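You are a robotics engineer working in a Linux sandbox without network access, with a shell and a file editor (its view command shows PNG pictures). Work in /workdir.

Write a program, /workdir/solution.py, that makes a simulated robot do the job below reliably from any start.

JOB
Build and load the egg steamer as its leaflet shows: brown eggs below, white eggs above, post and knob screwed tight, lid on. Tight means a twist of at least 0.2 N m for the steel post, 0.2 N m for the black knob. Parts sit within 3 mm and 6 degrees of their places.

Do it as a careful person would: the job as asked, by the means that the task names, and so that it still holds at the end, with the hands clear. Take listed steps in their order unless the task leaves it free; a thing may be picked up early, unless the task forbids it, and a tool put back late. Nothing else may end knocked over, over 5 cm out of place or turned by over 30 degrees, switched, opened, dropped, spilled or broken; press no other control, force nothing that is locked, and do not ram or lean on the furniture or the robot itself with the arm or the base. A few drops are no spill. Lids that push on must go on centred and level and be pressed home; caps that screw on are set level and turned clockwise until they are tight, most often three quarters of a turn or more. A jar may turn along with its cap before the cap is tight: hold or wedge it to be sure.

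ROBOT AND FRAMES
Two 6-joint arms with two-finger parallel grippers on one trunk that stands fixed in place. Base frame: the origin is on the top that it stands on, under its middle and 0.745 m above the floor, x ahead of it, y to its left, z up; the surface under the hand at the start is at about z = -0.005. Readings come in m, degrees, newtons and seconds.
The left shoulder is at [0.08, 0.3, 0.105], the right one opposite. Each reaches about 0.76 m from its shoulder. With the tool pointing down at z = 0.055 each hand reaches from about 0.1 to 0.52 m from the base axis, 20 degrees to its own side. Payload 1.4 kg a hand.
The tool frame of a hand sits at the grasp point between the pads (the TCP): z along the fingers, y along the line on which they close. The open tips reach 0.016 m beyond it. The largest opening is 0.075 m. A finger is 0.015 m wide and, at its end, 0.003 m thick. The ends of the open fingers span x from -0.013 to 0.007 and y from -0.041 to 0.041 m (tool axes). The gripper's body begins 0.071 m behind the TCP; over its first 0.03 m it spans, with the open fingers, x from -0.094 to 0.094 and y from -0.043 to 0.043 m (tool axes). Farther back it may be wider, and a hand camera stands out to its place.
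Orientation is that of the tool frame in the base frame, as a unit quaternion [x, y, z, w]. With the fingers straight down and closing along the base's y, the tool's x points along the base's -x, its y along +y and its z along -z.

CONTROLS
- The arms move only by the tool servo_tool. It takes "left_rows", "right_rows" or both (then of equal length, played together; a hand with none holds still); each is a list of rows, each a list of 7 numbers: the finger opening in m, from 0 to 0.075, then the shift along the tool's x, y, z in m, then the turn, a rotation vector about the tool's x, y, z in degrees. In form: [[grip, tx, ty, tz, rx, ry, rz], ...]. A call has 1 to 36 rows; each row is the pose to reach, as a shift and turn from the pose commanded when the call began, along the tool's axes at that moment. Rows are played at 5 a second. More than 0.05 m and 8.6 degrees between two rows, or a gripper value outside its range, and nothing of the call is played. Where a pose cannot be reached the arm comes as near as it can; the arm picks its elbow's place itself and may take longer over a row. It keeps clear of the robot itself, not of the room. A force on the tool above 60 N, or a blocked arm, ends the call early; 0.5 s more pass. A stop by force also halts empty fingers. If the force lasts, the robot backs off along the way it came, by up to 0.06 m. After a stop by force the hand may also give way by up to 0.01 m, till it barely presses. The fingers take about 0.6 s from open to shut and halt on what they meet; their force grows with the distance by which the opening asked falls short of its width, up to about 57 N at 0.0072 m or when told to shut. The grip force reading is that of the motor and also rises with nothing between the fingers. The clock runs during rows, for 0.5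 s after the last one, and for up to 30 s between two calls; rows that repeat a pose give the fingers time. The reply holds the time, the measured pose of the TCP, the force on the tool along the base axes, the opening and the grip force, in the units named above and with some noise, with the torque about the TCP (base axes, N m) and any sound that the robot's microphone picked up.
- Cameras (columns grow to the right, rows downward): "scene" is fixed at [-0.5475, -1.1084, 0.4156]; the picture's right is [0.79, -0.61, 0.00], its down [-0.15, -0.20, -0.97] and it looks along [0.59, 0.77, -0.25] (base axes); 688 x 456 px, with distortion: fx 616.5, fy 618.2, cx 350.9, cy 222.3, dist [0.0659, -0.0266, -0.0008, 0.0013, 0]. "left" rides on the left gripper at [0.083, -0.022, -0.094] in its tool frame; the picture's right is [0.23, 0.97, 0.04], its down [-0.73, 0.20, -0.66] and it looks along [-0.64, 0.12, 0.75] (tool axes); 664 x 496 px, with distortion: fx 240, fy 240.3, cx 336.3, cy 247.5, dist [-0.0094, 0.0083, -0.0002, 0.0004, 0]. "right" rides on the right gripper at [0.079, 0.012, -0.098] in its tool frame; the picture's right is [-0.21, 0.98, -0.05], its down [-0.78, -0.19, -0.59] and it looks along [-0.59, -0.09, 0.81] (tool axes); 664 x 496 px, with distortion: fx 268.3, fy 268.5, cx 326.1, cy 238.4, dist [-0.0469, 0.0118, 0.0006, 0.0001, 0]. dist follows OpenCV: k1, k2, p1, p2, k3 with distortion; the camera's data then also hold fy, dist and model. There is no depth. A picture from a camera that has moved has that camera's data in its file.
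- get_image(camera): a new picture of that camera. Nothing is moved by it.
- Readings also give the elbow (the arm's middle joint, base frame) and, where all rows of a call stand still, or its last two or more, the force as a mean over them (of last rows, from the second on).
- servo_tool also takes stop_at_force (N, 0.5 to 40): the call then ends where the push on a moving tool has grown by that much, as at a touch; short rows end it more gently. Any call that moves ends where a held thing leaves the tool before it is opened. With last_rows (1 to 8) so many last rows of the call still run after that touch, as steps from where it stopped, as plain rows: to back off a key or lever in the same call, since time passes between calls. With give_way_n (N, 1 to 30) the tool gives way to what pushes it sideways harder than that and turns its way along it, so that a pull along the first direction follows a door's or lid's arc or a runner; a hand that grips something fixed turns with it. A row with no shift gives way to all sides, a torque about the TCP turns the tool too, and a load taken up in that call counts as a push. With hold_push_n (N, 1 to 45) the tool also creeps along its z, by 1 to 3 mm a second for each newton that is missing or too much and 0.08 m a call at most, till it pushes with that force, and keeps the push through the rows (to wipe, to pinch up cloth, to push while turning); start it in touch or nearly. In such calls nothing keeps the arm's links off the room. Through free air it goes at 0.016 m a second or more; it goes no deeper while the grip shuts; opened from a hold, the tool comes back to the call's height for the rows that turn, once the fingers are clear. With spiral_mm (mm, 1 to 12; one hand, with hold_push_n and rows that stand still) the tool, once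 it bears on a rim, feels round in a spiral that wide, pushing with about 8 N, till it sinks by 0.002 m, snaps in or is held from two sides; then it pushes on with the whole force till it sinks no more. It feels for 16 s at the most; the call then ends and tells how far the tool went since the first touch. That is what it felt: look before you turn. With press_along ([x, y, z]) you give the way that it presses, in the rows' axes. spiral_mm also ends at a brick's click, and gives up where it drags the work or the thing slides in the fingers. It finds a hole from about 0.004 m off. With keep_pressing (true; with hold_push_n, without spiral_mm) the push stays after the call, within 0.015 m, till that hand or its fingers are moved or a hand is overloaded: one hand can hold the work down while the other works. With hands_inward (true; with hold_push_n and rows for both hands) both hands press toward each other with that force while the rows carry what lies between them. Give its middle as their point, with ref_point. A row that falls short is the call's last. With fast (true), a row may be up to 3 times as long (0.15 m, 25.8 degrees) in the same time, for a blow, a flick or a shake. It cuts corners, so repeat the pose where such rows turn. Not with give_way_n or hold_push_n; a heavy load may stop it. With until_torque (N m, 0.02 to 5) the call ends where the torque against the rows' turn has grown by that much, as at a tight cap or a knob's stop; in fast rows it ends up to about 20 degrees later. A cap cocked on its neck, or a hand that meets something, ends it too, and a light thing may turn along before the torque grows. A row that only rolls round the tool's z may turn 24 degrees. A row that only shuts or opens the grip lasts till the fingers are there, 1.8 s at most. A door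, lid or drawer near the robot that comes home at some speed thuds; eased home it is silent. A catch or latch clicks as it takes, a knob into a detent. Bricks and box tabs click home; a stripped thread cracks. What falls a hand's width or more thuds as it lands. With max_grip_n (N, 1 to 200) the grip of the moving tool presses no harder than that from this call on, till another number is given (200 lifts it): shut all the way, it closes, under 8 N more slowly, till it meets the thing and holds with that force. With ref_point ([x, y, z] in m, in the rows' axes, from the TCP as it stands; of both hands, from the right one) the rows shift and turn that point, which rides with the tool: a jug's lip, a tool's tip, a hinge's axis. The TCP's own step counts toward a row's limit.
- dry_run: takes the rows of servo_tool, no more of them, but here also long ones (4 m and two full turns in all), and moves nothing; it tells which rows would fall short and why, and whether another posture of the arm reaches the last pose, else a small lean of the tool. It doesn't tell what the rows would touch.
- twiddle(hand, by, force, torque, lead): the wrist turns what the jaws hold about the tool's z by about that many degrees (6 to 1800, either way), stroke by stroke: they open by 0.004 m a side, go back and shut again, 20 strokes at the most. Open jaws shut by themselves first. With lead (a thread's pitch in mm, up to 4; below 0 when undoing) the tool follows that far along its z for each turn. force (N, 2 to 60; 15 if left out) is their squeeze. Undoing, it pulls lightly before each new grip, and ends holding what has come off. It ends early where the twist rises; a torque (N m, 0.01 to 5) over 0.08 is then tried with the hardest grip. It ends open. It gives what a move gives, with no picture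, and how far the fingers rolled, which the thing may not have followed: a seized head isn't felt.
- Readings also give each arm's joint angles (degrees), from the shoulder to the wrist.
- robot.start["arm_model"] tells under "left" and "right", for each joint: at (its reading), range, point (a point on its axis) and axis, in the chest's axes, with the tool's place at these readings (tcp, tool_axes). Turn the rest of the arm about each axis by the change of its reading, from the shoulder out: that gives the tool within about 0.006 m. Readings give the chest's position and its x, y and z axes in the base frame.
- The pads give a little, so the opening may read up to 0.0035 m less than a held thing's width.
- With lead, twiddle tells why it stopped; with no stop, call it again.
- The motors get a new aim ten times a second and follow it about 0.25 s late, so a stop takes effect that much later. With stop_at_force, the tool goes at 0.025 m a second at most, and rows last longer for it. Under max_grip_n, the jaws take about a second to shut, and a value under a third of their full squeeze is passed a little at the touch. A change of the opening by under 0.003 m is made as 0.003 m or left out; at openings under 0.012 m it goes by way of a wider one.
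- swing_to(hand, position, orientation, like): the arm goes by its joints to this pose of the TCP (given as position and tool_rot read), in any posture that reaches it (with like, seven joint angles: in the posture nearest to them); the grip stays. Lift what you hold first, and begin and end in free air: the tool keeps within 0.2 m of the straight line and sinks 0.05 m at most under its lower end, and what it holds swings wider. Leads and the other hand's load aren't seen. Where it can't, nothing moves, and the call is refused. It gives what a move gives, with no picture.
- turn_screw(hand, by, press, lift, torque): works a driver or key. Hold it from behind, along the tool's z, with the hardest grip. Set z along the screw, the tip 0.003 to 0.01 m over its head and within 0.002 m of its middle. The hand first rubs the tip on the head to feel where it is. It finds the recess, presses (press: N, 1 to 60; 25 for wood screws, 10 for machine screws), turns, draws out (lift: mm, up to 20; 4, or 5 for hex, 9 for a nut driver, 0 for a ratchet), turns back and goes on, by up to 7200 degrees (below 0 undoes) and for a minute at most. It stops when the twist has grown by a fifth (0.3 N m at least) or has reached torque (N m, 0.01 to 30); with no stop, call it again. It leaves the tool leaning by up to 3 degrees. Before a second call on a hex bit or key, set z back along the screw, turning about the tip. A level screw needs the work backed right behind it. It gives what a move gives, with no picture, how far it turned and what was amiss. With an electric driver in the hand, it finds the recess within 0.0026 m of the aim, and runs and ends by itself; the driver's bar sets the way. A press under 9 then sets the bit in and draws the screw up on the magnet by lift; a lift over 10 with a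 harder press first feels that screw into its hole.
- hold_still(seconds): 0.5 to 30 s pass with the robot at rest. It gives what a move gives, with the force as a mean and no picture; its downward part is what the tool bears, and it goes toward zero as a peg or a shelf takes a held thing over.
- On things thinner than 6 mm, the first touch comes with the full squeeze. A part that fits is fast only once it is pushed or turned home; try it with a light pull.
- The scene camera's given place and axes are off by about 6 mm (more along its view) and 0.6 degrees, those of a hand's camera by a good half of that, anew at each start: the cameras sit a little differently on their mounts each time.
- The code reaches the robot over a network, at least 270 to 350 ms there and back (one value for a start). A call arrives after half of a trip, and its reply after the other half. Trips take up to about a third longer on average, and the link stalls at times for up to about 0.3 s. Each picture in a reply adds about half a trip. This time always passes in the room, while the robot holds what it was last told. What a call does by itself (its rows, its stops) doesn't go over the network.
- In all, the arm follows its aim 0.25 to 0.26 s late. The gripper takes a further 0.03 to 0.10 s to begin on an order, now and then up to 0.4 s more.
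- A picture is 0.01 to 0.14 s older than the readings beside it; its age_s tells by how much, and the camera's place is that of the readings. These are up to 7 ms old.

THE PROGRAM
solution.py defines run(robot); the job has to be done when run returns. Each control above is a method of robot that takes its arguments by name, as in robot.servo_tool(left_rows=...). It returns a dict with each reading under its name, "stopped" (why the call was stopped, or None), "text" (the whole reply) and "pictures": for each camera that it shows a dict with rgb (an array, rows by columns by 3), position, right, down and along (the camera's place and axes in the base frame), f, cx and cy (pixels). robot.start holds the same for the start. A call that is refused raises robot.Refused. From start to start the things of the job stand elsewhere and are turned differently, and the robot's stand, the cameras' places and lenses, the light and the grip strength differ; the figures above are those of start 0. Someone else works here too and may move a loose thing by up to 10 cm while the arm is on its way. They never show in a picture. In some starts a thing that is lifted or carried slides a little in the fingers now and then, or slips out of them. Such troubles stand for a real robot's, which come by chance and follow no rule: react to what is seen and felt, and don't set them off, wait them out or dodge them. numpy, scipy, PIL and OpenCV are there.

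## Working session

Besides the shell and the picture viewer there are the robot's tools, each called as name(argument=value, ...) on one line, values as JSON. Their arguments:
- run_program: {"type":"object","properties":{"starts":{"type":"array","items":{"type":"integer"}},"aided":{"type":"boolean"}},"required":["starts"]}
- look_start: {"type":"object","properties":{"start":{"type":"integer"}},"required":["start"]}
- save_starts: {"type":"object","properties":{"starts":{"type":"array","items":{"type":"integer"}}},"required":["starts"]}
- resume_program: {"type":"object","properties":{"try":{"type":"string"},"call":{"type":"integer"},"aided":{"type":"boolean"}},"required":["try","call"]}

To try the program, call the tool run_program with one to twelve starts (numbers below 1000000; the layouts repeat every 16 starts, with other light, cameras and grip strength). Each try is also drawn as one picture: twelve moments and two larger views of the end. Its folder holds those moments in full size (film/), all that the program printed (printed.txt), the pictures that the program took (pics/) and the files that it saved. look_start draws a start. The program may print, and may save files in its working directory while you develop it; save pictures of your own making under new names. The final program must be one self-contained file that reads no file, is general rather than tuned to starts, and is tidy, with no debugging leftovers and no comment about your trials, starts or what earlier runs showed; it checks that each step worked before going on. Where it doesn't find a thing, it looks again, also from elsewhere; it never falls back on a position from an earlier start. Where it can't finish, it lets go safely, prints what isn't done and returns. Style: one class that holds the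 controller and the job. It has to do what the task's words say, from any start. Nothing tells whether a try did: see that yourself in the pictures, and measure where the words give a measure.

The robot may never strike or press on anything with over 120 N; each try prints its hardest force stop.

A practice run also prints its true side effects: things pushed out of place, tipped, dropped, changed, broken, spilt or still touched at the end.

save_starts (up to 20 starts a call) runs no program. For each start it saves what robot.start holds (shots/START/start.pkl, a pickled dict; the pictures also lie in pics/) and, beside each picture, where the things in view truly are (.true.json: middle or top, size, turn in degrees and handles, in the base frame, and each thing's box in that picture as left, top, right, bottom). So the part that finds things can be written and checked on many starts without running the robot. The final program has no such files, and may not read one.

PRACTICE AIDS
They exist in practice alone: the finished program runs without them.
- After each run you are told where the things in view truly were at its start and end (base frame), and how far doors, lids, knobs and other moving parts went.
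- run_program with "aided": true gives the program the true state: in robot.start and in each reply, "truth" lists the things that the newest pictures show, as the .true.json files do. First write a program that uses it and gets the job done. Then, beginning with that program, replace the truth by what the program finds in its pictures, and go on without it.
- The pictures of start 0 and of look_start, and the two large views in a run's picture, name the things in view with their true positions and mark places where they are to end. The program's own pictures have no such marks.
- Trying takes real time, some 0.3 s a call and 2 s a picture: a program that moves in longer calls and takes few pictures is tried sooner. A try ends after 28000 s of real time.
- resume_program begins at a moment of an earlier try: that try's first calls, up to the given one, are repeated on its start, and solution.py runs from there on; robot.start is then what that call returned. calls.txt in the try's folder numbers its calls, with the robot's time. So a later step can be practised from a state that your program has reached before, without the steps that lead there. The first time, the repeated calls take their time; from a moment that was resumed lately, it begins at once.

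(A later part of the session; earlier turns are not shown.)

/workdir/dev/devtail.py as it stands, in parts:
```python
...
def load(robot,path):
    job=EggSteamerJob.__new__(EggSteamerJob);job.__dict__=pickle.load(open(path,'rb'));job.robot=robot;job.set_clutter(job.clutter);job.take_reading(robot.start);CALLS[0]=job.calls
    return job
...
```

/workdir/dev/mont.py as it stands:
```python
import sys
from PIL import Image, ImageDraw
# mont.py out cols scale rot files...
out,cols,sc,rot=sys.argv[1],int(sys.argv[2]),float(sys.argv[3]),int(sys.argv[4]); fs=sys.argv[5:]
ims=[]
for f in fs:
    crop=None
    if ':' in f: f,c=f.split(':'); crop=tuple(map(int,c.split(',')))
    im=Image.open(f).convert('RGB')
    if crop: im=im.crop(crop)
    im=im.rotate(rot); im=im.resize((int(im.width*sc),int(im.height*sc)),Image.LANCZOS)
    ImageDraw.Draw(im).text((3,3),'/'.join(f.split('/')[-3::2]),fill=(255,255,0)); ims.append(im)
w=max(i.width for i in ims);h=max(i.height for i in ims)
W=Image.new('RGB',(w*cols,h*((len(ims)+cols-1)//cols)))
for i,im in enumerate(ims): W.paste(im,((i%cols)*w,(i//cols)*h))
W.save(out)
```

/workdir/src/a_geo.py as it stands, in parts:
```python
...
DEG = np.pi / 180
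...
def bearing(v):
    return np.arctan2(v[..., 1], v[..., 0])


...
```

```bash
cd /workdir; ls shots/31 shots/31/pics; cat dev/off.py; cat dev/p1.py; sed -n '/def gripper_balls/,/^def /p' src/b_shapes.py; python3 - <<'E'
import json,glob
for s in (31,9,25,15,3,19):
    for f in glob.glob(f'/workdir/shots/{s}/pics/*scene*.true.json'):
        d=json.load(open(f))
        L=d if isinstance(d,list) else d.get('things',d)
        print(s,[(t['name'],[round(v*1000) for v in t.get('middle',t.get('top'))]) for t in L if 'egg' in t['name'] and 'steamer' not in t['name']])
E
```

```text
shots/31:
pics
start.pkl

shots/31/pics:
000_left.json
000_left.png
000_left.true.json
000_right.json
000_right.png
000_right.true.json
000_scene.json
000_scene.png
000_scene.true.json
"offline harness"
import pickle,glob,sys,time,os
for f in sorted(glob.glob('/workdir/src/[a-c]_*.py')): exec(open(f).read())
exec(''.join(open(f).read() for f in sorted(glob.glob('/workdir/src/[d-x]_*.py'))))
if not hasattr(EggSteamerJob,'start_motion'): EggSteamerJob.start_motion=lambda s:None
np.set_printoptions(precision=2,suppress=True,linewidth=200)
def show(ims,cols=2,fn='/workdir/dev/m.png',sc=1):
    h=max(i.shape[0] for i in ims);w=max(i.shape[1] for i in ims);W=np.zeros((h*((len(ims)+cols-1)//cols),w*cols,3),np.uint8)
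    for i,im in enumerate(ims): W[i//cols*h:i//cols*h+im.shape[0],i%cols*w:i%cols*w+im.shape[1]]=im
    cv2.imwrite(fn,cv2.resize(W[...,::-1],None,fx=sc,fy=sc,interpolation=cv2.INTER_AREA))
KIND={'steamer base':'base','egg rack':'rack','glass collar':'collar','glass lid':'lid','brown egg':'egg','white egg':'egg','black knob':'knob','steel post':'post'}
RUNS=sorted([f.split('/')[-2] for f in glob.glob('/workdir/runs/00[789]_*/log.pkl')],key=lambda r:int(r.split('start')[1]))
def replay(run):
    st,log=pickle.load(open(f'/workdir/runs/{run}/log.pkl','rb'))
    rb=SimpleNamespace(start=st);job=EggSteamerJob(rb);V=[];truth={}
    def gen():
        for n,k,r,cmd in log:
            if 'left_position' in r: job.take_reading(r)
            for c in r['pictures']:
                rb.get_image=lambda camera:r
                v=job.view(c);v.truth=r.get('truth') or [];yield v
    return job,gen()
def alltruth(V):
    T=[]
    for v in V[::-1]:
        for o in v.truth:
            if o['name'] in KIND and not any(p['name']==o['name'] and np.hypot(*np.subtract(p['centre'],o['centre'])[:2])<.02 for p in T): T.append(o)
    return T
def overlay(job,v,k=1,things=None,gamma=.8):
    im=cv2.resize((255*(np.asarray(v.picture['rgb'])/255)**gamma).astype(np.uint8),None,fx=k,fy=k,interpolation=cv2.INTER_CUBIC)
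    cs=cv2.findContours(cv2.resize(v.free.astype(np.uint8),None,fx=k,fy=k),cv2.RETR_LIST,cv2.CHAIN_APPROX_NONE)[0];cv2.drawContours(im,cs,-1,(0,90,255),1)
    for t in job.things if things is None else things:
        M=inverse(job.camera(v))@job.where(t);L=job.visible_lines(v,t)(M,job.scale)
        for p in project(v,carry(M,L[:,:3]*job.scale)): cv2.circle(im,tuple((((p+.5)*k-.5)*16).astype(int)),14,(0,255,0),-1,cv2.LINE_AA,4)
    return im if v.camera=='scene' else np.ascontiguousarray(im[::-1,::-1])
VERB=[1]
def note(*a):
    if VERB[0]: print(*['%.2f'%x if isinstance(x,(float,np.floating)) else x for x in a])
def prep(run):
    job,V=replay(run);V=list(V);T=alltruth(V);job.S=[v for v in V if v.camera=='scene'];V=[v for v in V if v.camera!='scene']
    for h in SIDE:
        for w in(75,0): job.sight_fingers([v for v in V if v.camera==h and abs(v.opening-w)<1])
    for v in V: v.free=gripper_mask(v,job.lens_mount(v.camera),v.opening)
    return job,V,T
def cached(s):
    job=EggSteamerJob.__new__(EggSteamerJob);job.__dict__=pickle.load(open(f'/workdir/dev/cache/{s}.pkl','rb'));job.set_clutter(job.clutter)
    for h in SIDE: job.q[h]=posture(h,*PARKED);job.aim[h]=job.q[h]
    return job
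import json
from PIL import Image
def at(run,call):
    "job state just before the picture of this call is used, and the view"
    d,c,sway,truth=pickle.load(open(f'/workdir/runs/{run}/st/%03d.pkl'%call,'rb'))
    j=EggSteamerJob.__new__(EggSteamerJob);j.__dict__=d
    F=sorted(glob.glob(f'/workdir/runs/{run}/pics/*.png'),key=lambda f:int(f.split('/')[-1].split('_')[0]));C=calls(run)
    f=F[C.index(call)-len(C)];assert c in f
    P=json.load(open(f[:-3]+'json'));P['rgb']=np.array(Image.open(f).convert('RGB'));v=make_view(c,P)
    v.q,v.sway,v.opening=j.q[c],sway,j.opening[c];v.free=gripper_mask(v,j.lens_mount(c),v.opening);v.truth=truth;v.call=call
    return j,v
def calls(run): return sorted(int(f.split('/')[-1][:-4]) for f in glob.glob(f'/workdir/runs/{run}/st/*.pkl'))
def why(job,hand,tool,thing,opening=40,lift=22):
    q=job.joints(hand,raised(tool,np.array([0,1.])*lift));p,r=job.body(hand,q,opening);o=[t for t in job.things if t is not thing]
    j=np.minimum(q-JOINT_LOW,JOINT_HIGH-q).min(0).argmin();g=job.robot_gap(hand,q,p,posture(OTHER[hand],*PARKED))-r
    return 'lee %.0f(j%d) things %.0f robot %.0f(b%d) clut %.0f table %.0f'%(leeway(q).min(),j+1,(job.gap_to(o,p)-r).min(),g.min(),g.min(0).argmin()-len(r),(job.clutter_gap(p)-r).min(),(p[...,2]-job.table-r).min()),leeway(q).min()
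from off import *
VERB[0]=0
class Got(Exception): pass
for s in sys.argv[1:]:
    job=cached(s);job.forget_mishaps();k=job.scale;job.base=base=job.named('steamer base')[0];t0=time.time();out=[]
    for t in job.things: t.seat=None;t.doubts=0;t.studied=True
    def fetch(name,seats):
        for _ in range(4):
            loose=[t for t in job.named(name) if not t.seat];pl=job.choose(loose,seats);t=pl.thing
            if not np.isfinite(pl.cost):
                out.append('%s--%s'%(t.kind[0],[len(job.grasps(h,t,job.where(t))) for h in SIDE]));T=job.frame(pl.seat.bearer)@pl.seat.pose
            else:
                out.append('%s%s%d/%.0f%s'%(t.kind[0],pl.hand[0].upper(),tilt(pl.grasp@FINGERS_DOWN)/DEG+.5,pl.cost,'' if pl.seat.final else '>T' if pl.seat.bearer=='table' else '>%d'%(tilt(pl.seat.pose)/DEG+.5)))
                T=job.placing(pl.hand,t,pl.grasp,pl.seat)[1]
            job.put(t,pl.seat.bearer,T,spread(.1,.1))
            if pl.seat.final: break
        t.seat=pl.seat;raise Got
    job.fetch=fetch
    for name,f,*a in job.steps()[1:]:
        if 'holes' in name: continue
        if 'tighten' in name:
            for h in a[1:]:
                hand,g,span=job.plan_stroke(job.seated(a[0])[0],h*k);out.append('(%s%d)'%((hand or '-')[0],span/DEG))
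            continue
        for _ in range(3 if 'eggs' in name else 1):
            try: f(*a)
            except Got: pass
    print('%2s'%s,' '.join(out),'%.0fs'%(time.time()-t0),flush=True)
def gripper_balls(opening, lens):
    """Balls (x, y, z, radius) that fill the fingers, the gripper's body and its camera."""
    balls = [(x, 1.5, z, 1.5) for x, z in ((0, 14.5), (4.3, 12.8), (-4, 11))]
    for z in (8, 3, -3, -10, -18, -27, -38, -52):
        radius = np.interp(z, [-55, -15, 16], [11.5, 3.1, 1.5])
        front, back = 8 - radius, np.interp(z, [-55, -35, 10], [-84, -46, -6]) + 1.3 * radius
        balls += [(x, radius, z, radius) for x in np.linspace(back, front, 4)]
    balls += [(x, 12, -72, 13) for x in (-82, -44, -7)]
    half = np.vstack([np.add(balls, [0, opening / 2, 0, 0]),
                      [(x, y, -86, 17) for x in (-76, -54, -32, -10) for y in (9, 28)]])
    return np.vstack([half, half * [1, -1, 1, 1], [(-44, 0, z, 36) for z in (-115, -140, -166)],
                      [(*lens + [6, 0, -8], 22), (45, lens[1] / 2, -115, 14), (15, 0, -120, 14)]])Traceback (most recent call last):
  File "<stdin>", line 6, in <module>
TypeError: 'NoneType' object is not iterable
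```

```bash
cd /workdir; cat src/f_move.py src/h_handle.py
```

```text
    # ------------------------------------------------------------ moving

    def start_motion(self):
        self.aim, self.jaws, self.adrift = dict(self.q), dict(self.opening), {}
        self.ways, self.sag = ({hand: np.zeros(6) for hand in SIDE} for _ in range(2))
        self.random = np.random.default_rng(0)
        self.forget_mishaps()
        self.set_clutter(np.full(TABLE_GRID.shape[:2], 70.))
        for hand in SIDE:
            self.rest(hand)

    def forget_mishaps(self):
        """Drops the extra distance kept from the robot's body and the postures that are shunned."""
        self.caution, self.barred = 0, {hand: [] for hand in SIDE}

    def command(self, control, **arguments):
        self.take_reading(getattr(self.robot, control)(**arguments))
        return self.reading

    def rest(self, hand):
        """Puts the command where the arm is, so that it is known again and presses on nothing."""
        self.aim[hand] = np.clip(self.q[hand] + self.sag[hand], JOINT_LOW, JOINT_HIGH)
        self.ways[hand], self.adrift[hand], T = np.zeros(6), False, tool_at(hand, self.aim[hand])
        try:
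            self.command('swing_to', hand=hand, position=(T[:3, 3] / 1000).tolist(),
                         orientation=Rotation.from_matrix(T[:3, :3]).as_quat().tolist())
        except self.robot.Refused:
            note('ADRIFT')
            self.adrift[hand] = True

    def play(self, hand, aims, **options):
        """Plays joint commands as rows."""
        steps = [self.aim[hand]]
        for aim in np.clip(aims, JOINT_LOW, JOINT_HIGH):
            move = untwist(inverse(tool_at(hand, steps[-1])) @ tool_at(hand, aim))
            count = 1 + int(max(np.linalg.norm(move[:3]) / 42, np.linalg.norm(move[3:]) / (8 * DEG)))
            steps += list(np.linspace(steps[-1], aim, count + 1)[1:])
        for part in np.array_split(steps[1:], 1 + len(steps) // 36):
            moves = [untwist(T) for T in inverse(tool_at(hand, self.aim[hand])) @ tool_at(hand, part)]
            rows = [np.r_[np.clip(self.jaws[hand], 0, 75) / 1000, m[:3] / 1000, m[3:] / DEG].tolist() for m in moves]
            reply = self.command('servo_tool', **{hand + '_rows': rows}, **options)
            self.aim[hand] = part[-1]
            trouble = reply['stopped'] or next((reply[key] for key in reply if 'out of reach' in key), None)
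            if trouble:
                note('STOPPED', self.q[hand] / DEG, self.q[OTHER[hand]] / DEG)
                self.rest(hand)
                if reply['stopped'] or 'meet' in trouble or np.abs(self.q[hand] - part[-1]).max() > 12 * DEG:
                    self.caution += 5 * ('meet' in trouble)
                    self.give_up(hand, f'was stopped: {trouble}')

    def give_up(self, hand, reason):
        self.barred[hand].append(self.q[hand])
        raise RuntimeError(f'the {hand} hand {reason}')

    def trace(self, hand, path, push=0):
        """Leads the joints through these readings, allowing for their friction, the load and a push downward in newtons."""
        aims, last, load = [], self.q[hand], self.held(hand)
        weight = HOLDS[load.kind].weight * self.scale ** 3 if load else 0
        centre = carry(inverse(self.tool(hand)), self.middle(load)) if load else np.zeros(3)
        for q in path:
            moving, J = np.abs(q - last) > 0.5 * DEG, jacobian(hand, q)
            self.ways[hand], last = np.where(moving, np.sign(q - last), self.ways[hand]), np.where(moving, q, last)
            torques = (weight - push) * J[2] + weight * np.cross(tool_at(hand, q)[:3, :3] @ centre, Z) @ J[3:]
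            aims.append(q + self.sag[hand] + self.ways[hand] * DRAG + torques / STIFFNESS)
        self.play(hand, aims)

    def glide(self, hand, T, step=8, push=0):
        """Moves the tool straight to a pose; gives how far it ends from there."""
        here = self.tool(hand)
        move = untwist(inverse(here) @ T)
        count = 1 + int(max(np.linalg.norm(move[:3]) / step, np.linalg.norm(move[3:]) / (4 * DEG)))
        self.trace(hand, self.joints(hand, np.array([here @ twist(move * (i + 1) / count) for i in range(count)])), push)
        note('glide', self.tool(hand)[:3, 3] - T[:3, 3], 'dq', (self.q[hand] - self.joints(hand, T)) / DEG, 'F', self.reading[hand + '_contact_force'])
        return self.tool(hand)[:3, 3] - T[:3, 3]

    def approach(self, hand, T):
        """Comes down on a pose with a run-up of every joint, so that friction holds each back as it did last time."""
        q, run_up = self.joints(hand, T), RUN_UP.copy()
        J = jacobian(hand, q)[:2]
        run_up[3:5] = np.clip(np.linalg.solve(J[:, 3:5], -J @ run_up), -4 * DEG, 4 * DEG)
        self.trace(hand, q + np.outer([1, 1, 0.65, 0.3, 0], run_up))
        note('approach', self.tool(hand)[:3, 3] - T[:3, 3], 'dq', (self.q[hand] - q) / DEG, 'sag', self.sag[hand] / DEG, 'F', self.reading[hand + '_contact_force'])
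        return self.tool(hand)[:3, 3] - T[:3, 3]

    def settle(self, hand, T, within=0.6):
        """Brings the tool to a pose in free air and learns how far the joints fall short there."""
        sag = self.sag[hand]
        for _ in range(5):
            miss = self.approach(hand, T)
            if miss[2] > 2.5 and self.reading[hand + '_contact_force'][2] > 8:
                self.sag[hand] = sag
                self.give_up(hand, 'touches something')
            self.sag[hand] = np.clip(self.sag[hand] + 0.85 * (self.joints(hand, T) - self.q[hand]), -2 * DEG, 2 * DEG)
            if level(miss) < within and abs(miss[2]) < 2 * within:
                break

    def set_jaws(self, hand, opening, force=200):
        self.jaws[hand] = opening
        self.play(hand, [self.aim[hand]] * 3, max_grip_n=force)

    def travel(self, hand, goal):
        self.trace(hand, [*self.find_path(hand, goal), goal])
        if self.adrift[hand]:
            self.rest(hand)

    def park(self, hand):
        if np.abs(self.q[hand] - posture(hand, *PARKED)).max() > 5 * DEG:
            self.travel(hand, posture(hand, *PARKED))

    # ------------------------------------------------------------ looking round

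    def tour(self):
        """Pictures the table with both hands, and finds on the way how their cameras sit."""
        views = []
        for hand in SIDE:
            for *figures, self.jaws[hand] in SURVEY:
                self.travel(hand, posture(hand, *figures))
                views.append(self.view(hand))
            self.park(hand)
            own = views[-len(SURVEY):]
            self.sight_fingers([view for view in own if view.opening > 70])
            self.sight_fingers([view for view in own if view.opening < 5])
            for view in own:
                view.free = gripper_mask(view, self.lens_mount(hand), view.opening)
        return views

    def survey(self):
        views = self.tour()
        self.base = self.base or self.find_base(views)
        if not self.base:
            for spot in np.array(SEARCH_SPOTS, float):
                self.base = self.base or self.find_base(self.look_about(spot, 120, 2))
            raise RuntimeError('the steamer base did not show at first sight')
        self.seek_missing(views)
        self.map_clutter(views)
        for name, count in KIT.items():
            while len(self.named(name)) < count and self.search(name, SEARCH_SPOTS):
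                pass

    def vantage(self, spot, radius, earlier, low):
        """Pictures the area about a spot from where a hand sees it well, and otherwise than earlier views did."""
        area, options = spot + np.vstack([ring(radius * share, 0, 8)[:, :3] for share in (0.3, 1)]), []
        for hand in SIDE:
            inward, lens = -SIDE[hand] * bearing(spot - SHOULDER[hand]) / DEG, self.first_views[hand]
            q = posture(hand, *self.random.uniform([inward - 40, 170, 70, -90, -15], [inward + 40, 520, 270, 90, 70], (1500, 5)).T)
            q = q[leeway(q) > 4]
            cameras, lens.free = self.tool(hand, q) @ self.lens_mount(hand), gripper_mask(lens, self.lens_mount(hand), 75)
            seen, sights = carry(inverse(cameras), area), cameras[:, :3, 3] - spot
            merits = (in_picture(lens, project(lens, seen)) & (seen[..., 2] > 20)).mean(1) ** 2
            merits *= (self.room(hand, q, 30 if low else HEADROOM) > 26) / (np.linalg.norm(sights, axis=1) + 60)
            merits *= level(unit(sights)) ** (2 * low)
            for view in earlier:
                merits *= np.minimum(0.1 + np.linalg.norm(unit(sights) - unit(view.given[:3, 3] - spot), axis=1), 0.8)
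            options.append((merits.max(), hand, q[merits.argmax()]))
        merit, hand, q = max(options, key=lambda option: option[0])
        if merit > 0:
            self.park(OTHER[hand])
            self.jaws[hand] = 0 if self.held(hand) else 75
            self.travel(hand, q)
        return self.view(hand)

    def look_about(self, spot, radius, count, low=False):
        views = []
        for _ in range(count):
            views.append(self.vantage(spot, radius, views, low))
        return views

    def search(self, name, spots):
        """Looks for one more part of this name about each spot in turn."""
        for spot in np.array(spots, float):
            views = self.look_about(spot, 120, 2 if len(spots) > 1 else 3)
            self.map_edges(views)
            for thing in self.seek(views, name, 1, grid_about(spot[0] + [-190, 190], spot[1] + [-190, 190])):
                under = level(TABLE_GRID - self.middle(thing)[:2]) < EXTENT[thing.kind] * self.scale + 12
                self.set_clutter(np.where(under, np.minimum(self.clutter, 19 * (thing.kind == 'egg')), self.clutter))
                return thing
        return None

    def relocate(self, thing, keep=False):
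        """Looks for a thing that is not where it was. If it shows nowhere near, it is forgotten or kept as an obstacle."""
        note('RELOCATE', thing.name, self.middle(thing), thing.doubts)
        self.things.remove(thing)
        self.search_spots = [self.middle(thing) * [1, 1, 0]] + SEARCH_SPOTS
        found = self.search(thing.name, self.search_spots[:1])
        if found:
            found.doubts = thing.doubts + (apart(self.where(found), self.where(thing)) < 10)
        elif keep:
            thing.doubts += 1
            self.things.append(thing)

    def sight(self, view, thing):
        """Updates a thing, which may have slid, from a picture. Tells if it is there, or None if that doesn't show."""
        before, best, top, verdict, root = self.snapshot(), None, SUPPORT[thing.kind], False, thing
        while not isinstance(root.bearer, str):
            root = root.bearer
        for slide, handicap in ((0.3, 0), (2.5, 0.04), (8, 0.1)):
            freedom = resting_spread(root.kind, tilt(root.pose) > 0.3) if root.bearer == 'table' else SLIDE_IN_HAND
            self.loosen(root.key, freedom * (slide / 4) ** 2)
            fit = self.measure(view, thing)
            if fit is None or fit.share < 0.5 or fit.support - handicap > SUPPORT[thing.kind] - 0.2:
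                verdict = None
            if fit is None or fit.share < 0.25:
                break
            note(' sight', thing.name, slide, fit.support, fit.share, fit.strain)
            if fit.support - handicap > top and fit.strain < 25:
                best, top = (fit, self.snapshot()), fit.support - handicap
            if top > (0.88 if root.bearer == 'table' else 0.8) or (root is not thing and EXTENT[thing.kind] < 50 and slide > 1):
                break
        self.value, self.covariance = best[1] if best else before
        if best:
            best[0].accept()
        return True if best else verdict

    def look(self, hand, *things):
        self.latest = self.view(hand)
        return [self.sight(self.latest, thing) for thing in things]

    def steamer(self):
        """The large parts of the steamer as far as it is built."""
        return [self.base] + self.seated('glass collar') + self.seated('egg rack')

    def rethink(self, views, thing, guesses):
        """Puts a thing at that guess of pose and covariance which the pictures bear out best, favouring the first."""
        merits = []
        for T, covariance in guesses:
            before = self.snapshot()
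            self.put(thing, thing.bearer, T, covariance)
            merit = self.follow(views, thing, finely=True) + 0.05 * (not merits)
            merits.append(merit - (tilt(inverse(T) @ self.where(thing)) > 30 * DEG))
            self.value, self.covariance = before
        note('rethink', thing.name, np.array(merits))
        self.put(thing, thing.bearer, *guesses[np.argmax(merits)])
        return self.follow(views, thing)

    def find_steamer(self, lost=False):
        """Finds how the steamer is turned and, if it is lost, where it has gone. Gives the pictures taken."""
        T = self.where(self.base)
        views = self.look_about(self.middle(self.steamer()[-1]), 120 if lost else 80, 2 + lost)
        if lost:
            self.map_edges(views)
            spots = grid_about(T[0, 3] + [-150, 150], T[1, 3] + [-150, 150])
            cells = peaks(self.score_table(views, 'base', False, spots)[0], 5)
            places = [T] + [pose((*spots[cell], self.table), T[:3, :3]) for cell in cells]
            self.rethink(views, self.base, [(place, resting_spread('base', False)) for place in places])
        turned = self.where(self.base) @ about(Z, self.handle_turn(views, self.base))
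        self.put(self.base, 'table', turned, resting_spread('base', False, 2))
        self.follow(views, self.base)
        return views

    def find_stance(self, views, egg):
        """Finds whether an egg stands or lies, and where its tip points."""
        upright = pose(self.where(egg)[:3, 3])
        tipped = upright @ about(Z, np.arange(8) * 45 * DEG)[:, None] @ about(Y, np.array([45, 90, 135]) * DEG)
        self.rethink(views, egg, [(T, resting_spread('egg', T is not upright)) for T in (upright, *tipped.reshape(-1, 4, 4))])

    def study(self, thing):
        """Looks at an egg that doesn't stand from several sides, to tell its tip from its blunt end."""
        if thing.kind == 'egg' and tilt(self.where(thing)) > 12 * DEG and not thing.studied:
            self.find_stance(self.look_about(self.middle(thing), 30, 3), thing)
            thing.studied = True

    # ------------------------------------------------------------ handling

    def inspect(self, hand, thing, close):
        """Looks at a thing and its neighbours and finds those again that have gone. Tells if all was in place."""
        near = [other for other in self.things if other.bearer == 'table' and other not in (thing, self.base)
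                and not other.doubts and apart(self.where(other), self.where(thing)) < 220]
        shown = self.look(hand, thing, *near)
        if close and not thing.doubts and thing.bearer == 'table':
            shown[0] = bool(shown[0])
        gone = [other for other, there in zip([thing] + near, shown) if there is False]
        for other in gone:
            self.relocate(other, keep=other is not thing)
        return not gone

    def grips(self, hand, thing):
        return -4.5 < self.opening[hand] - HOLDS[thing.kind].width * self.scale < 3 and self.opening[hand] > 0.4

    def pick(self, plan):
        """Closes in on a thing, looking on the way, and lifts it. Tells if it is in the hand."""
        hand, thing, planned = plan.hand, plan.thing, self.where(plan.thing)
        grip, hover, views = HOLDS[thing.kind], self.hover(thing, planned), []
        note('PICK', thing.name, hand, plan.cost, 'lean', tilt(plan.grasp @ FINGERS_DOWN) / DEG, 'RELAY' * (plan.seat.bearer == 'table'))
        self.park(OTHER[hand])
        self.jaws[hand] = self.jaw_gap(thing)
        for rise in (70, 0):
            self.travel(hand, self.standoff(hand, raised(self.where(thing) @ plan.grasp, hover), rise))
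            if not self.inspect(hand, thing, close=not rise):
                return False
            views.append(self.latest)
            if thing.kind == 'egg' and thing.bearer == 'table' and not rise and not thing.studied:
                self.find_stance(views, thing)
                thing.pose = thing.pose @ about(Z, untwist(inverse(self.where(thing)) @ planned)[5])
            if apart(self.where(thing), planned) > 6 or tilt(inverse(planned) @ self.where(thing)) > 10 * DEG:
                return False
        self.settle(hand, raised(self.where(thing) @ plan.grasp, hover), 2.5)
        self.glide(hand, raised(self.where(thing) @ plan.grasp, 20))
        self.settle(hand, raised(self.where(thing) @ plan.grasp, 6), 1)
        self.look(hand, thing)
        self.approach(hand, self.where(thing) @ plan.grasp)
        self.set_jaws(hand, 0, grip.force)
        note('gripped', self.opening[hand], grip.width * self.scale, self.reading[hand + '_grip_force'])
        tool, T = self.tool(hand), self.where(thing)
        if not self.grips(hand, thing):
            self.set_jaws(hand, self.jaw_gap(thing))
            self.barred[hand].append(self.q[hand])
            self.glide(hand, raised(tool, hover))
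            self.relocate(thing)
            return False
        off_centre = carry(inverse(tool) @ T @ plan.grasp, grip.depth * Z)[1]
        self.put(thing, hand, pose(-off_centre * tool[:3, 1]) @ T, spread((0.7, 0.3, 0.7), 1.5), 8 * Z)
        self.glide(hand, raised(tool, hover))
        self.look(hand, thing)
        return True

    def tool_for(self, plan, height):
        """The tool pose that holds a plan's thing at this height over its seat."""
        if not self.grips(plan.hand, plan.thing):
            raise RuntimeError(f'the {plan.thing.name} has slipped out of the fingers')
        goal = raised(self.frame(plan.seat.bearer) @ plan.pose, height)
        return goal @ inverse(self.where(plan.thing)) @ self.tool(plan.hand)

    def bring_over(self, plan, retry=True):
        hand, thing, seat = plan.hand, plan.thing, plan.seat
        cost, T = self.placing(hand, thing, inverse(self.where(thing)) @ self.tool(hand), seat)
        if not np.isfinite(cost):
            cost, T = self.placing(hand, thing, plan.grasp, seat)
        plan.pose = inverse(self.frame(seat.bearer)) @ T
        self.travel(hand, self.joints(hand, self.tool_for(plan, seat.lift)))
        shown = self.look(hand, thing, *self.steamer())[1:]
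        if retry and False in shown and True not in shown:
            note('LOST STEAMER')
            self.find_steamer(lost=True)
            self.bring_over(plan, retry=False)

    def lower(self, plan, height):
        """Brings a thing down to a height just over its seat and lines it up there by sight."""
        self.glide(plan.hand, self.tool_for(plan, min(height + 16, plan.seat.lift)))
        self.settle(plan.hand, self.tool_for(plan, height + 1), 1)
        self.look(plan.hand, plan.thing, *self.steamer())
        self.settle(plan.hand, self.tool_for(plan, height))

    def release(self, plan):
        """Takes the strain off the arm, lets go and rises."""
        hand, thing, T = plan.hand, plan.thing, self.where(plan.thing)
        self.put(thing, plan.seat.bearer, T, spread(1.5, 2))
        self.ways[hand] = np.zeros(6)
        self.trace(hand, [self.q[hand]])
        self.set_jaws(hand, self.jaw_gap(thing, loosely=True))
        self.glide(hand, raised(self.tool(hand), self.hover(thing, T)))

    def set_down(self, plan):
        """Stands or lays a thing on a bare seat."""
        self.lower(plan, 5)
        self.approach(plan.hand, self.tool_for(plan, -1.5))
        self.release(plan)

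    def next_plan(self, name, seats):
        loose = [thing for thing in self.named(name) if not thing.seat]
        loose = [thing for thing in loose if thing.bearer != 'table'] or loose or [self.search(name, self.search_spots)]
        if not loose[0]:
            raise RuntimeError(f'no {name} is to be seen')
        for thing in loose:
            self.study(thing)
        plan = self.choose(loose, seats)
        if not np.isfinite(plan.cost):
            self.forget_mishaps()
            self.relocate(plan.thing, keep=True)
            raise RuntimeError(f'neither hand can take the {name}')
        return plan

    def fetch(self, name, seats):
        """Brings a part of this name over one of the seats, with a stop for a new grasp if need be."""
        for _ in range(12):
            if not any(map(self.held, SIDE)):
                self.errand = self.next_plan(name, seats)
                if not self.pick(self.errand):
                    continue
            self.bring_over(self.errand)
            if self.errand.seat.final:
                return self.errand
            self.put_aside(self.errand)
        raise RuntimeError(f'the {name} could not be picked up')

    def put_aside(self, plan):
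        self.set_down(plan)
        self.put(plan.thing, plan.seat.bearer, self.frame(plan.seat.bearer) @ plan.pose,
                 resting_spread(plan.thing.kind, tilt(plan.pose) > 0.3))
        plan.thing.studied = False

    def thread_on(self, plan, top, depth=4):
        """Pecks a part onto a stud or rim whose top it meets this high over its seat, till it sinks in."""
        self.lower(plan, top + 3)
        lead = np.zeros(3)
        for peck in range(24):
            spot = 0.45 * np.sqrt(max(0, peck - 1)) * turn(Z * 2.4 * peck)[:, 0]
            miss = self.approach(plan.hand, pose(spot + lead) @ self.tool_for(plan, top - depth))
            if miss[2] < depth / 2:
                note('PECKS', plan.thing.name, peck + 1)
                return
            lead = np.clip(lead - 0.6 * (miss + lead), -2.5, 2.5) * [1, 1, 0]
        raise RuntimeError(f'the {plan.thing.name} does not go on')
```

```bash
cd /workdir; head -c 900 shots/31/pics/000_scene.true.json; echo; ls runs/021_start31 runs/021_start31/film; cd dev; cat > dry5.py <<'E'
from dry2 import *
for s in S:
    if s[0]=='left' and s[1][2,3]<26 and s[4]!=1:
        T=s[1];print(T[:3,3].round(),'z',T[:3,2].round(2),'y',T[:3,1].round(2),'xbear',(bearing(T[:3,0])/DEG).round(),s[2],s[4])
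E
OMP_NUM_THREADS=1 python3 dry5.py | sort -k3 -n | head -70
```

```text
{"time_s": 0.0, "things": [{"name": "steamer base", "centre": [0.302, 0.018, 0.022], "size": [0.189, 0.141, 0.06], "yaw": -100.0, "tilt": 0, "foot_top_z": [-0.008, 0.052], "box": [329, 158, 402, 214]}, {"name": "egg rack", "centre": [0.21, -0.15, 0.0], "size": [0.127, 0.127, 0.016], "yaw": -5.0, "tilt": 0, "foot_top_z": [-0.008, 0.008], "box": [414, 154, 463, 201]}, {"name": "glass collar", "centre": [0.434, -0.16, 0.032], "size": [0.15, 0.15, 0.079], "yaw": -174.0, "tilt": 0, "foot_top_z": [-0.008, 0.071], "box": [357, 73, 418, 139]}, {"name": "egg rack", "centre": [0.517, 0.375, 0.0], "size": [0.127, 0.127, 0.016], "yaw": 160.0, "tilt": 0, "foot_top_z": [-0.008, 0.008], "box": [176, 188, 217, 233]}, {"name": "glass lid", "centre": [0.464, 0.033, 0.033], "size": [0.15, 0.15, 0.082], "yaw": 87.0, "tilt": 0, "foot_top_z": [-0.008, 0.074], "box": [293, 115, 350, 173]}, {"name": "brown egg"
runs/021_start31:
calls.txt
dry.pkl
film
film.png
notes.txt
pics
printed.txt
solution.py

runs/021_start31/film:
00_0s.png
01_18s.png
02_34s.png
03_50s.png
04_71s.png
05_87s.png
06_104s.png
07_122s.png
08_149s.png
09_177s.png
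10_207s.png
11_233s.png
[107. 199.  10.] z [-0.05  0.04 -1.  ] y [ 0.58  0.81 -0.  ] xbear 144.0 62.0 0
[109. 221.  10.] z [-0.54  0.17 -0.83] y [0.29 0.96 0.  ] xbear 163.0 62.0 0
[111. 211.  10.] z [-0.26  0.16 -0.95] y [ 0.52  0.86 -0.  ] xbear 149.0 48.0 0
[114. 206.  10.] z [-0.43  0.07 -0.9 ] y [ 0.15  0.99 -0.  ] xbear 171.0 48.0 0
[116. 200.  10.] z [-0.5   0.14 -0.85] y [ 0.28  0.96 -0.  ] xbear 164.0 62.0 0
[116. 206.  10.] z [ 0.01 -0.   -1.  ] y [0.45 0.89 0.  ] xbear 153.0 62.0 0
[117. 206.  10.] z [ 0.1  -0.02 -0.99] y [ 0.24  0.97 -0.  ] xbear 166.0 48.0 0
[118. 202.  10.] z [-0.24  0.1  -0.97] y [0.39 0.92 0.  ] xbear 157.0 62.0 0
[119. 205.  10.] z [-0.17  0.03 -0.99] y [0.17 0.99 0.  ] xbear 170.0 62.0 0
[120. 210.  10.] z [-0.53  0.34 -0.78] y [ 0.54  0.84 -0.  ] xbear 147.0 62.0 0
[121. 223.  10.] z [-0.56  0.29 -0.77] y [ 0.46  0.89 -0.  ] xbear 153.0 48.0 0
[122. 201.  10.] z [ 0.03 -0.02 -1.  ] y [0.42 0.91 0.  ] xbear 155.0 62.0 0
[128. 227.  10.] z [-0.36  0.1  -0.93] y [ 0.27  0.96 -0.  ] xbear 164.0 62.0 0
[129. 225.  10.] z [-0.65 -0.07 -0.76] y [-0.1   0.99  0.  ] xbear -174.0 48.0 0
[132. 205.  10.] z [-0.22  0.07 -0.97] y [ 0.29  0.96 -0.  ] xbear 163.0 62.0 0
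[133. 223.  10.] z [-0.67  0.04 -0.74] y [0.06 1.   0.  ] xbear 177.0 48.0 0
[134. 212.  10.] z [-0.06 -0.01 -1.  ] y [-0.11  0.99 -0.  ] xbear -174.0 62.0 0
[134. 225.  10.] z [-0.07  0.01 -1.  ] y [ 0.19  0.98 -0.  ] xbear 169.0 48.0 0
[135. 206.  10.] z [ 0.16 -0.05 -0.99] y [0.31 0.95 0.  ] xbear 162.0 62.0 0
[135. 217.  10.] z [-0.17  0.03 -0.99] y [0.15 0.99 0.  ] xbear 172.0 48.0 0
[135. 220.  10.] z [-0.19  0.07 -0.98] y [0.33 0.95 0.  ] xbear 161.0 48.0 0
[145. 344.  10.] z [-0.22 -0.41 -0.89] y [-0.88  0.47  0.  ] xbear -118.0 62.0 0
[151. 329.  10.] z [-0.16 -0.2  -0.97] y [-0.78  0.62  0.  ] xbear -128.0 48.0 0
[155. 327.  10.] z [-0.14 -0.2  -0.97] y [-0.82  0.57 -0.  ] xbear -125.0 48.0 0
[157. 350.  10.] z [-0.19 -0.4  -0.9 ] y [-0.9   0.43 -0.  ] xbear -116.0 48.0 0
[157. 355.  10.] z [-0.08 -0.11 -0.99] y [-0.79  0.61 -0.  ] xbear -128.0 48.0 0
[159. 345.  10.] z [-0.59 -0.2  -0.78] y [-0.32  0.95  0.  ] xbear -161.0 62.0 0
[159. 349.  10.] z [-0.57  0.26 -0.78] y [ 0.42  0.91 -0.  ] xbear 155.0 62.0 0
[161. 336.  10.] z [-0.25 -0.18 -0.95] y [-0.58  0.81 -0.  ] xbear -145.0 62.0 0
[164. 330.  10.] z [-0.2 -0.4 -0.9] y [-0.9   0.44  0.  ] xbear -116.0 48.0 0
[164. 336.  10.] z [-0.11 -0.16 -0.98] y [-0.81  0.59  0.  ] xbear -126.0 62.0 0
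[164. 350.  10.] z [-0.67  0.   -0.74] y [0. 1. 0.] xbear 180.0 62.0 0
[166. 338.  10.] z [-0.48  0.29 -0.83] y [ 0.51  0.86 -0.  ] xbear 149.0 48.0 0
[ 35. 152.  15.] z [-0.29 -0.22 -0.93] y [ 0.61 -0.79 -0.  ] xbear 38.0 62.0 2
[ 17. 154.  10.] z [ 0.03 -0.08 -1.  ] y [0.91 0.42 0.  ] xbear 115.0 48.0 0
[ 18. 154.  10.] z [-0.01 -0.01 -1.  ] y [ 0.5  -0.87 -0.  ] xbear 30.0 62.0 0
[ 20. 154.  10.] z [ 0.01 -0.06 -1.  ] y [0.97 0.23 0.  ] xbear 103.0 48.0 0
[ 24. 155.  10.] z [ 0.02 -0.08 -1.  ] y [0.98 0.21 0.  ] xbear 102.0 62.0 0
[ 26. 157.  13.] z [-0.06  0.11 -0.99] y [ 0.89  0.45 -0.  ] xbear 117.0 48.0 2
[ 43. 157.  24.] z [-0.1   0.22 -0.97] y [ 0.91  0.41 -0.  ] xbear 114.0 62.0 2
[ 23. 159.  18.] z [ 0.06 -0.24 -0.97] y [ 0.97  0.24 -0.  ] xbear 104.0 48.0 2
[ 25. 161.  10.] z [-0.02  0.06 -1.  ] y [ 0.95  0.3  -0.  ] xbear 107.0 62.0 0
[ 15. 171.  10.] z [-0.    0.1  -0.99] y [ 1.    0.01 -0.  ] xbear 90.0 62.0 0
[ 28. 172.  10.] z [-0.   0.1 -1. ] y [ 1.  0. -0.] xbear 90.0 48.0 0
```

look_start(start=31)

```text
time_s: 0.0
left_position: [0.3964, 0.2955, 0.1313]
left_tool_rot: [-0.001, 1.0, -0.005, -0.003]
left_contact_force: [0.4, -0.7, -0.5]
left_ft_torque: [-0.01, -0.03, 0.06]
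left_gripper_width: 0.0749
left_grip_force: 0.1
left_joint angles: [0.4, 24.9, 0.0, 72.8, 82.7, 89.5, 0.5]
left_elbow: [0.1909, 0.299, 0.344]
right_position: [0.3946, -0.2957, 0.1315]
right_tool_rot: [0.0, 1.0, 0.003, -0.007]
right_contact_force: [0.2, -0.2, -0.1]
right_ft_torque: [0.0, 0.01, 0.01]
right_gripper_width: 0.0749
right_grip_force: 0.0
right_joint angles: [0.5, 24.9, 0.0, 72.8, 83.1, 89.6, 0.5]
right_elbow: [0.1909, -0.2989, 0.3451]
chest position: [0.0, 0.0001, 0.105]
chest axes: [[1.0, 0.0, 0.0], [0.0, 1.0, 0.0], [0.0, 0.0, 1.0]]
pictures: runs/022_start31/pics/000_scene.png, runs/022_start31/pics/000_right.png, runs/022_start31/pics/000_left.png
```

```bash
cd /workdir; python3 dev/mont.py dev/m.png 1 2 0 runs/021_start31/film/11_233s.png; python3 - <<'E'
import json,glob
for s in list(range(0,33))+[35,44]:
    T={}
    for f in glob.glob(f'/workdir/shots/{s}/pics/*.true.json'):
        for t in json.load(open(f))['things']:
            T[(t['name'],tuple(t['centre']))]=t
    print(s,s%16,[(t['name'][:9],[round(v*1000) for v in t['centre']][:2],t['tilt']) for t in T.values() if t['centre'][0]<0.2 and abs(t['centre'][1])<.52])
E
```

```text
0 0 [('egg rack', [-31, -420], 0), ('brown egg', [132, -60], 0), ('white egg', [135, 83], 0)]
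1 1 [('brown egg', [104, 91], 0), ('brown egg', [131, -60], 0), ('brown egg', [158, 13], 0), ('white egg', [181, 118], 0)]
2 2 [('egg rack', [158, -81], 0), ('brown egg', [197, 308], 0), ('brown egg', [138, 193], 0), ('black kno', [97, 1], 0)]
3 3 [('white egg', [139, -258], 43), ('white egg', [196, 147], 0)]
4 4 [('brown egg', [83, 114], 0), ('brown egg', [124, -34], 0), ('brown egg', [182, 347], 0), ('white egg', [172, 50], 0), ('steel pos', [173, -205], 93), ('black kno', [197, -376], 0)]
5 5 [('brown egg', [24, 139], 0), ('brown egg', [186, -166], 0), ('white egg', [139, 21], 0), ('white egg', [109, -65], 0)]
6 6 [('brown egg', [77, 90], 0), ('white egg', [165, 309], 0), ('white egg', [102, -117], 0)]
7 7 [('brown egg', [169, -8], 0), ('brown egg', [100, 1], 0), ('white egg', [142, 388], 0)]
8 8 [('brown egg', [82, 76], 0), ('white egg', [130, 187], 0), ('black kno', [91, -485], 0)]
9 9 [('egg rack', [144, -140], 0), ('white egg', [114, 474], 0), ('white egg', [36, 166], 0)]
10 10 []
11 11 [('brown egg', [150, 244], 0), ('white egg', [105, 468], 0), ('white egg', [198, 339], 0), ('steel pos', [103, 20], 93)]
12 12 [('steamer b', [196, -355], 0), ('brown egg', [24, -120], 0), ('brown egg', [147, -99], 0), ('white egg', [99, 20], 0), ('white egg', [194, 226], 0)]
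13 13 [('egg rack', [173, -417], 0), ('brown egg', [69, -122], 0), ('brown egg', [98, 159], 0), ('brown egg', [134, -156], 0), ('white egg', [87, 43], 0)]
14 14 [('steel pos', [167, -10], 93), ('black kno', [132, -186], 0), ('yellow to', [195, -217], 0)]
15 15 [('brown egg', [145, 119], 0), ('brown egg', [121, 221], 0), ('brown egg', [26, 174], 0), ('white egg', [166, 25], 0), ('white egg', [151, 343], 0), ('black kno', [191, -244], 0), ('yellow to', [192, -396], 0)]
16 0 [('egg rack', [-31, -420], 0), ('brown egg', [132, -60], 0), ('white egg', [135, 83], 0)]
17 1 [('brown egg', [104, 91], 0), ('brown egg', [131, -60], 0), ('brown egg', [158, 13], 0), ('white egg', [181, 118], 0)]
18 2 [('egg rack', [158, -81], 0), ('brown egg', [197, 308], 0), ('brown egg', [138, 193], 0), ('white egg', [109, 432], 0), ('black kno', [97, 1], 0)]
19 3 [('white egg', [146, -232], 96), ('white egg', [196, 147], 0)]
20 4 [('brown egg', [83, 114], 0), ('brown egg', [124, -34], 0), ('white egg', [172, 50], 0), ('steel pos', [173, -207], 93), ('black kno', [197, -376], 0)]
21 5 [('brown egg', [24, 139], 0), ('brown egg', [186, -166], 0), ('white egg', [139, 21], 0), ('white egg', [109, -65], 0)]
22 6 [('brown egg', [77, 90], 0), ('white egg', [165, 309], 0), ('white egg', [102, -117], 0)]
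23 7 [('brown egg', [169, -8], 0), ('brown egg', [100, 1], 0), ('white egg', [142, 388], 0)]
24 8 []
25 9 [('egg rack', [144, -140], 0), ('white egg', [114, 474], 0), ('white egg', [36, 166], 0)]
26 10 []
27 11 [('brown egg', [150, 244], 0), ('white egg', [105, 468], 0), ('white egg', [198, 339], 0), ('steel pos', [103, 19], 93)]
28 12 [('steamer b', [196, -355], 0), ('brown egg', [24, -120], 0), ('brown egg', [147, -99], 0), ('white egg', [99, 20], 0), ('white egg', [194, 226], 0)]
29 13 [('egg rack', [173, -417], 0), ('brown egg', [69, -122], 0), ('brown egg', [98, 159], 0), ('brown egg', [134, -156], 0), ('white egg', [87, 43], 0)]
30 14 [('steel pos', [167, -10], 93), ('black kno', [132, -186], 0), ('yellow to', [195, -217], 0)]
31 15 [('brown egg', [145, 119], 0), ('brown egg', [121, 221], 0), ('brown egg', [26, 174], 0), ('white egg', [166, 25], 0), ('white egg', [151, 343], 0), ('black kno', [191, -244], 0), ('yellow to', [192, -396], 0)]
32 0 [('egg rack', [-31, -420], 0), ('brown egg', [132, -60], 0), ('white egg', [135, 83], 0)]
35 3 [('white egg', [134, -224], 95), ('white egg', [196, 147], 0)]
44 12 [('steamer b', [196, -355], 0), ('brown egg', [24, -120], 0), ('brown egg', [147, -99], 0), ('white egg', [99, 20], 0), ('white egg', [194, 226], 0)]
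```

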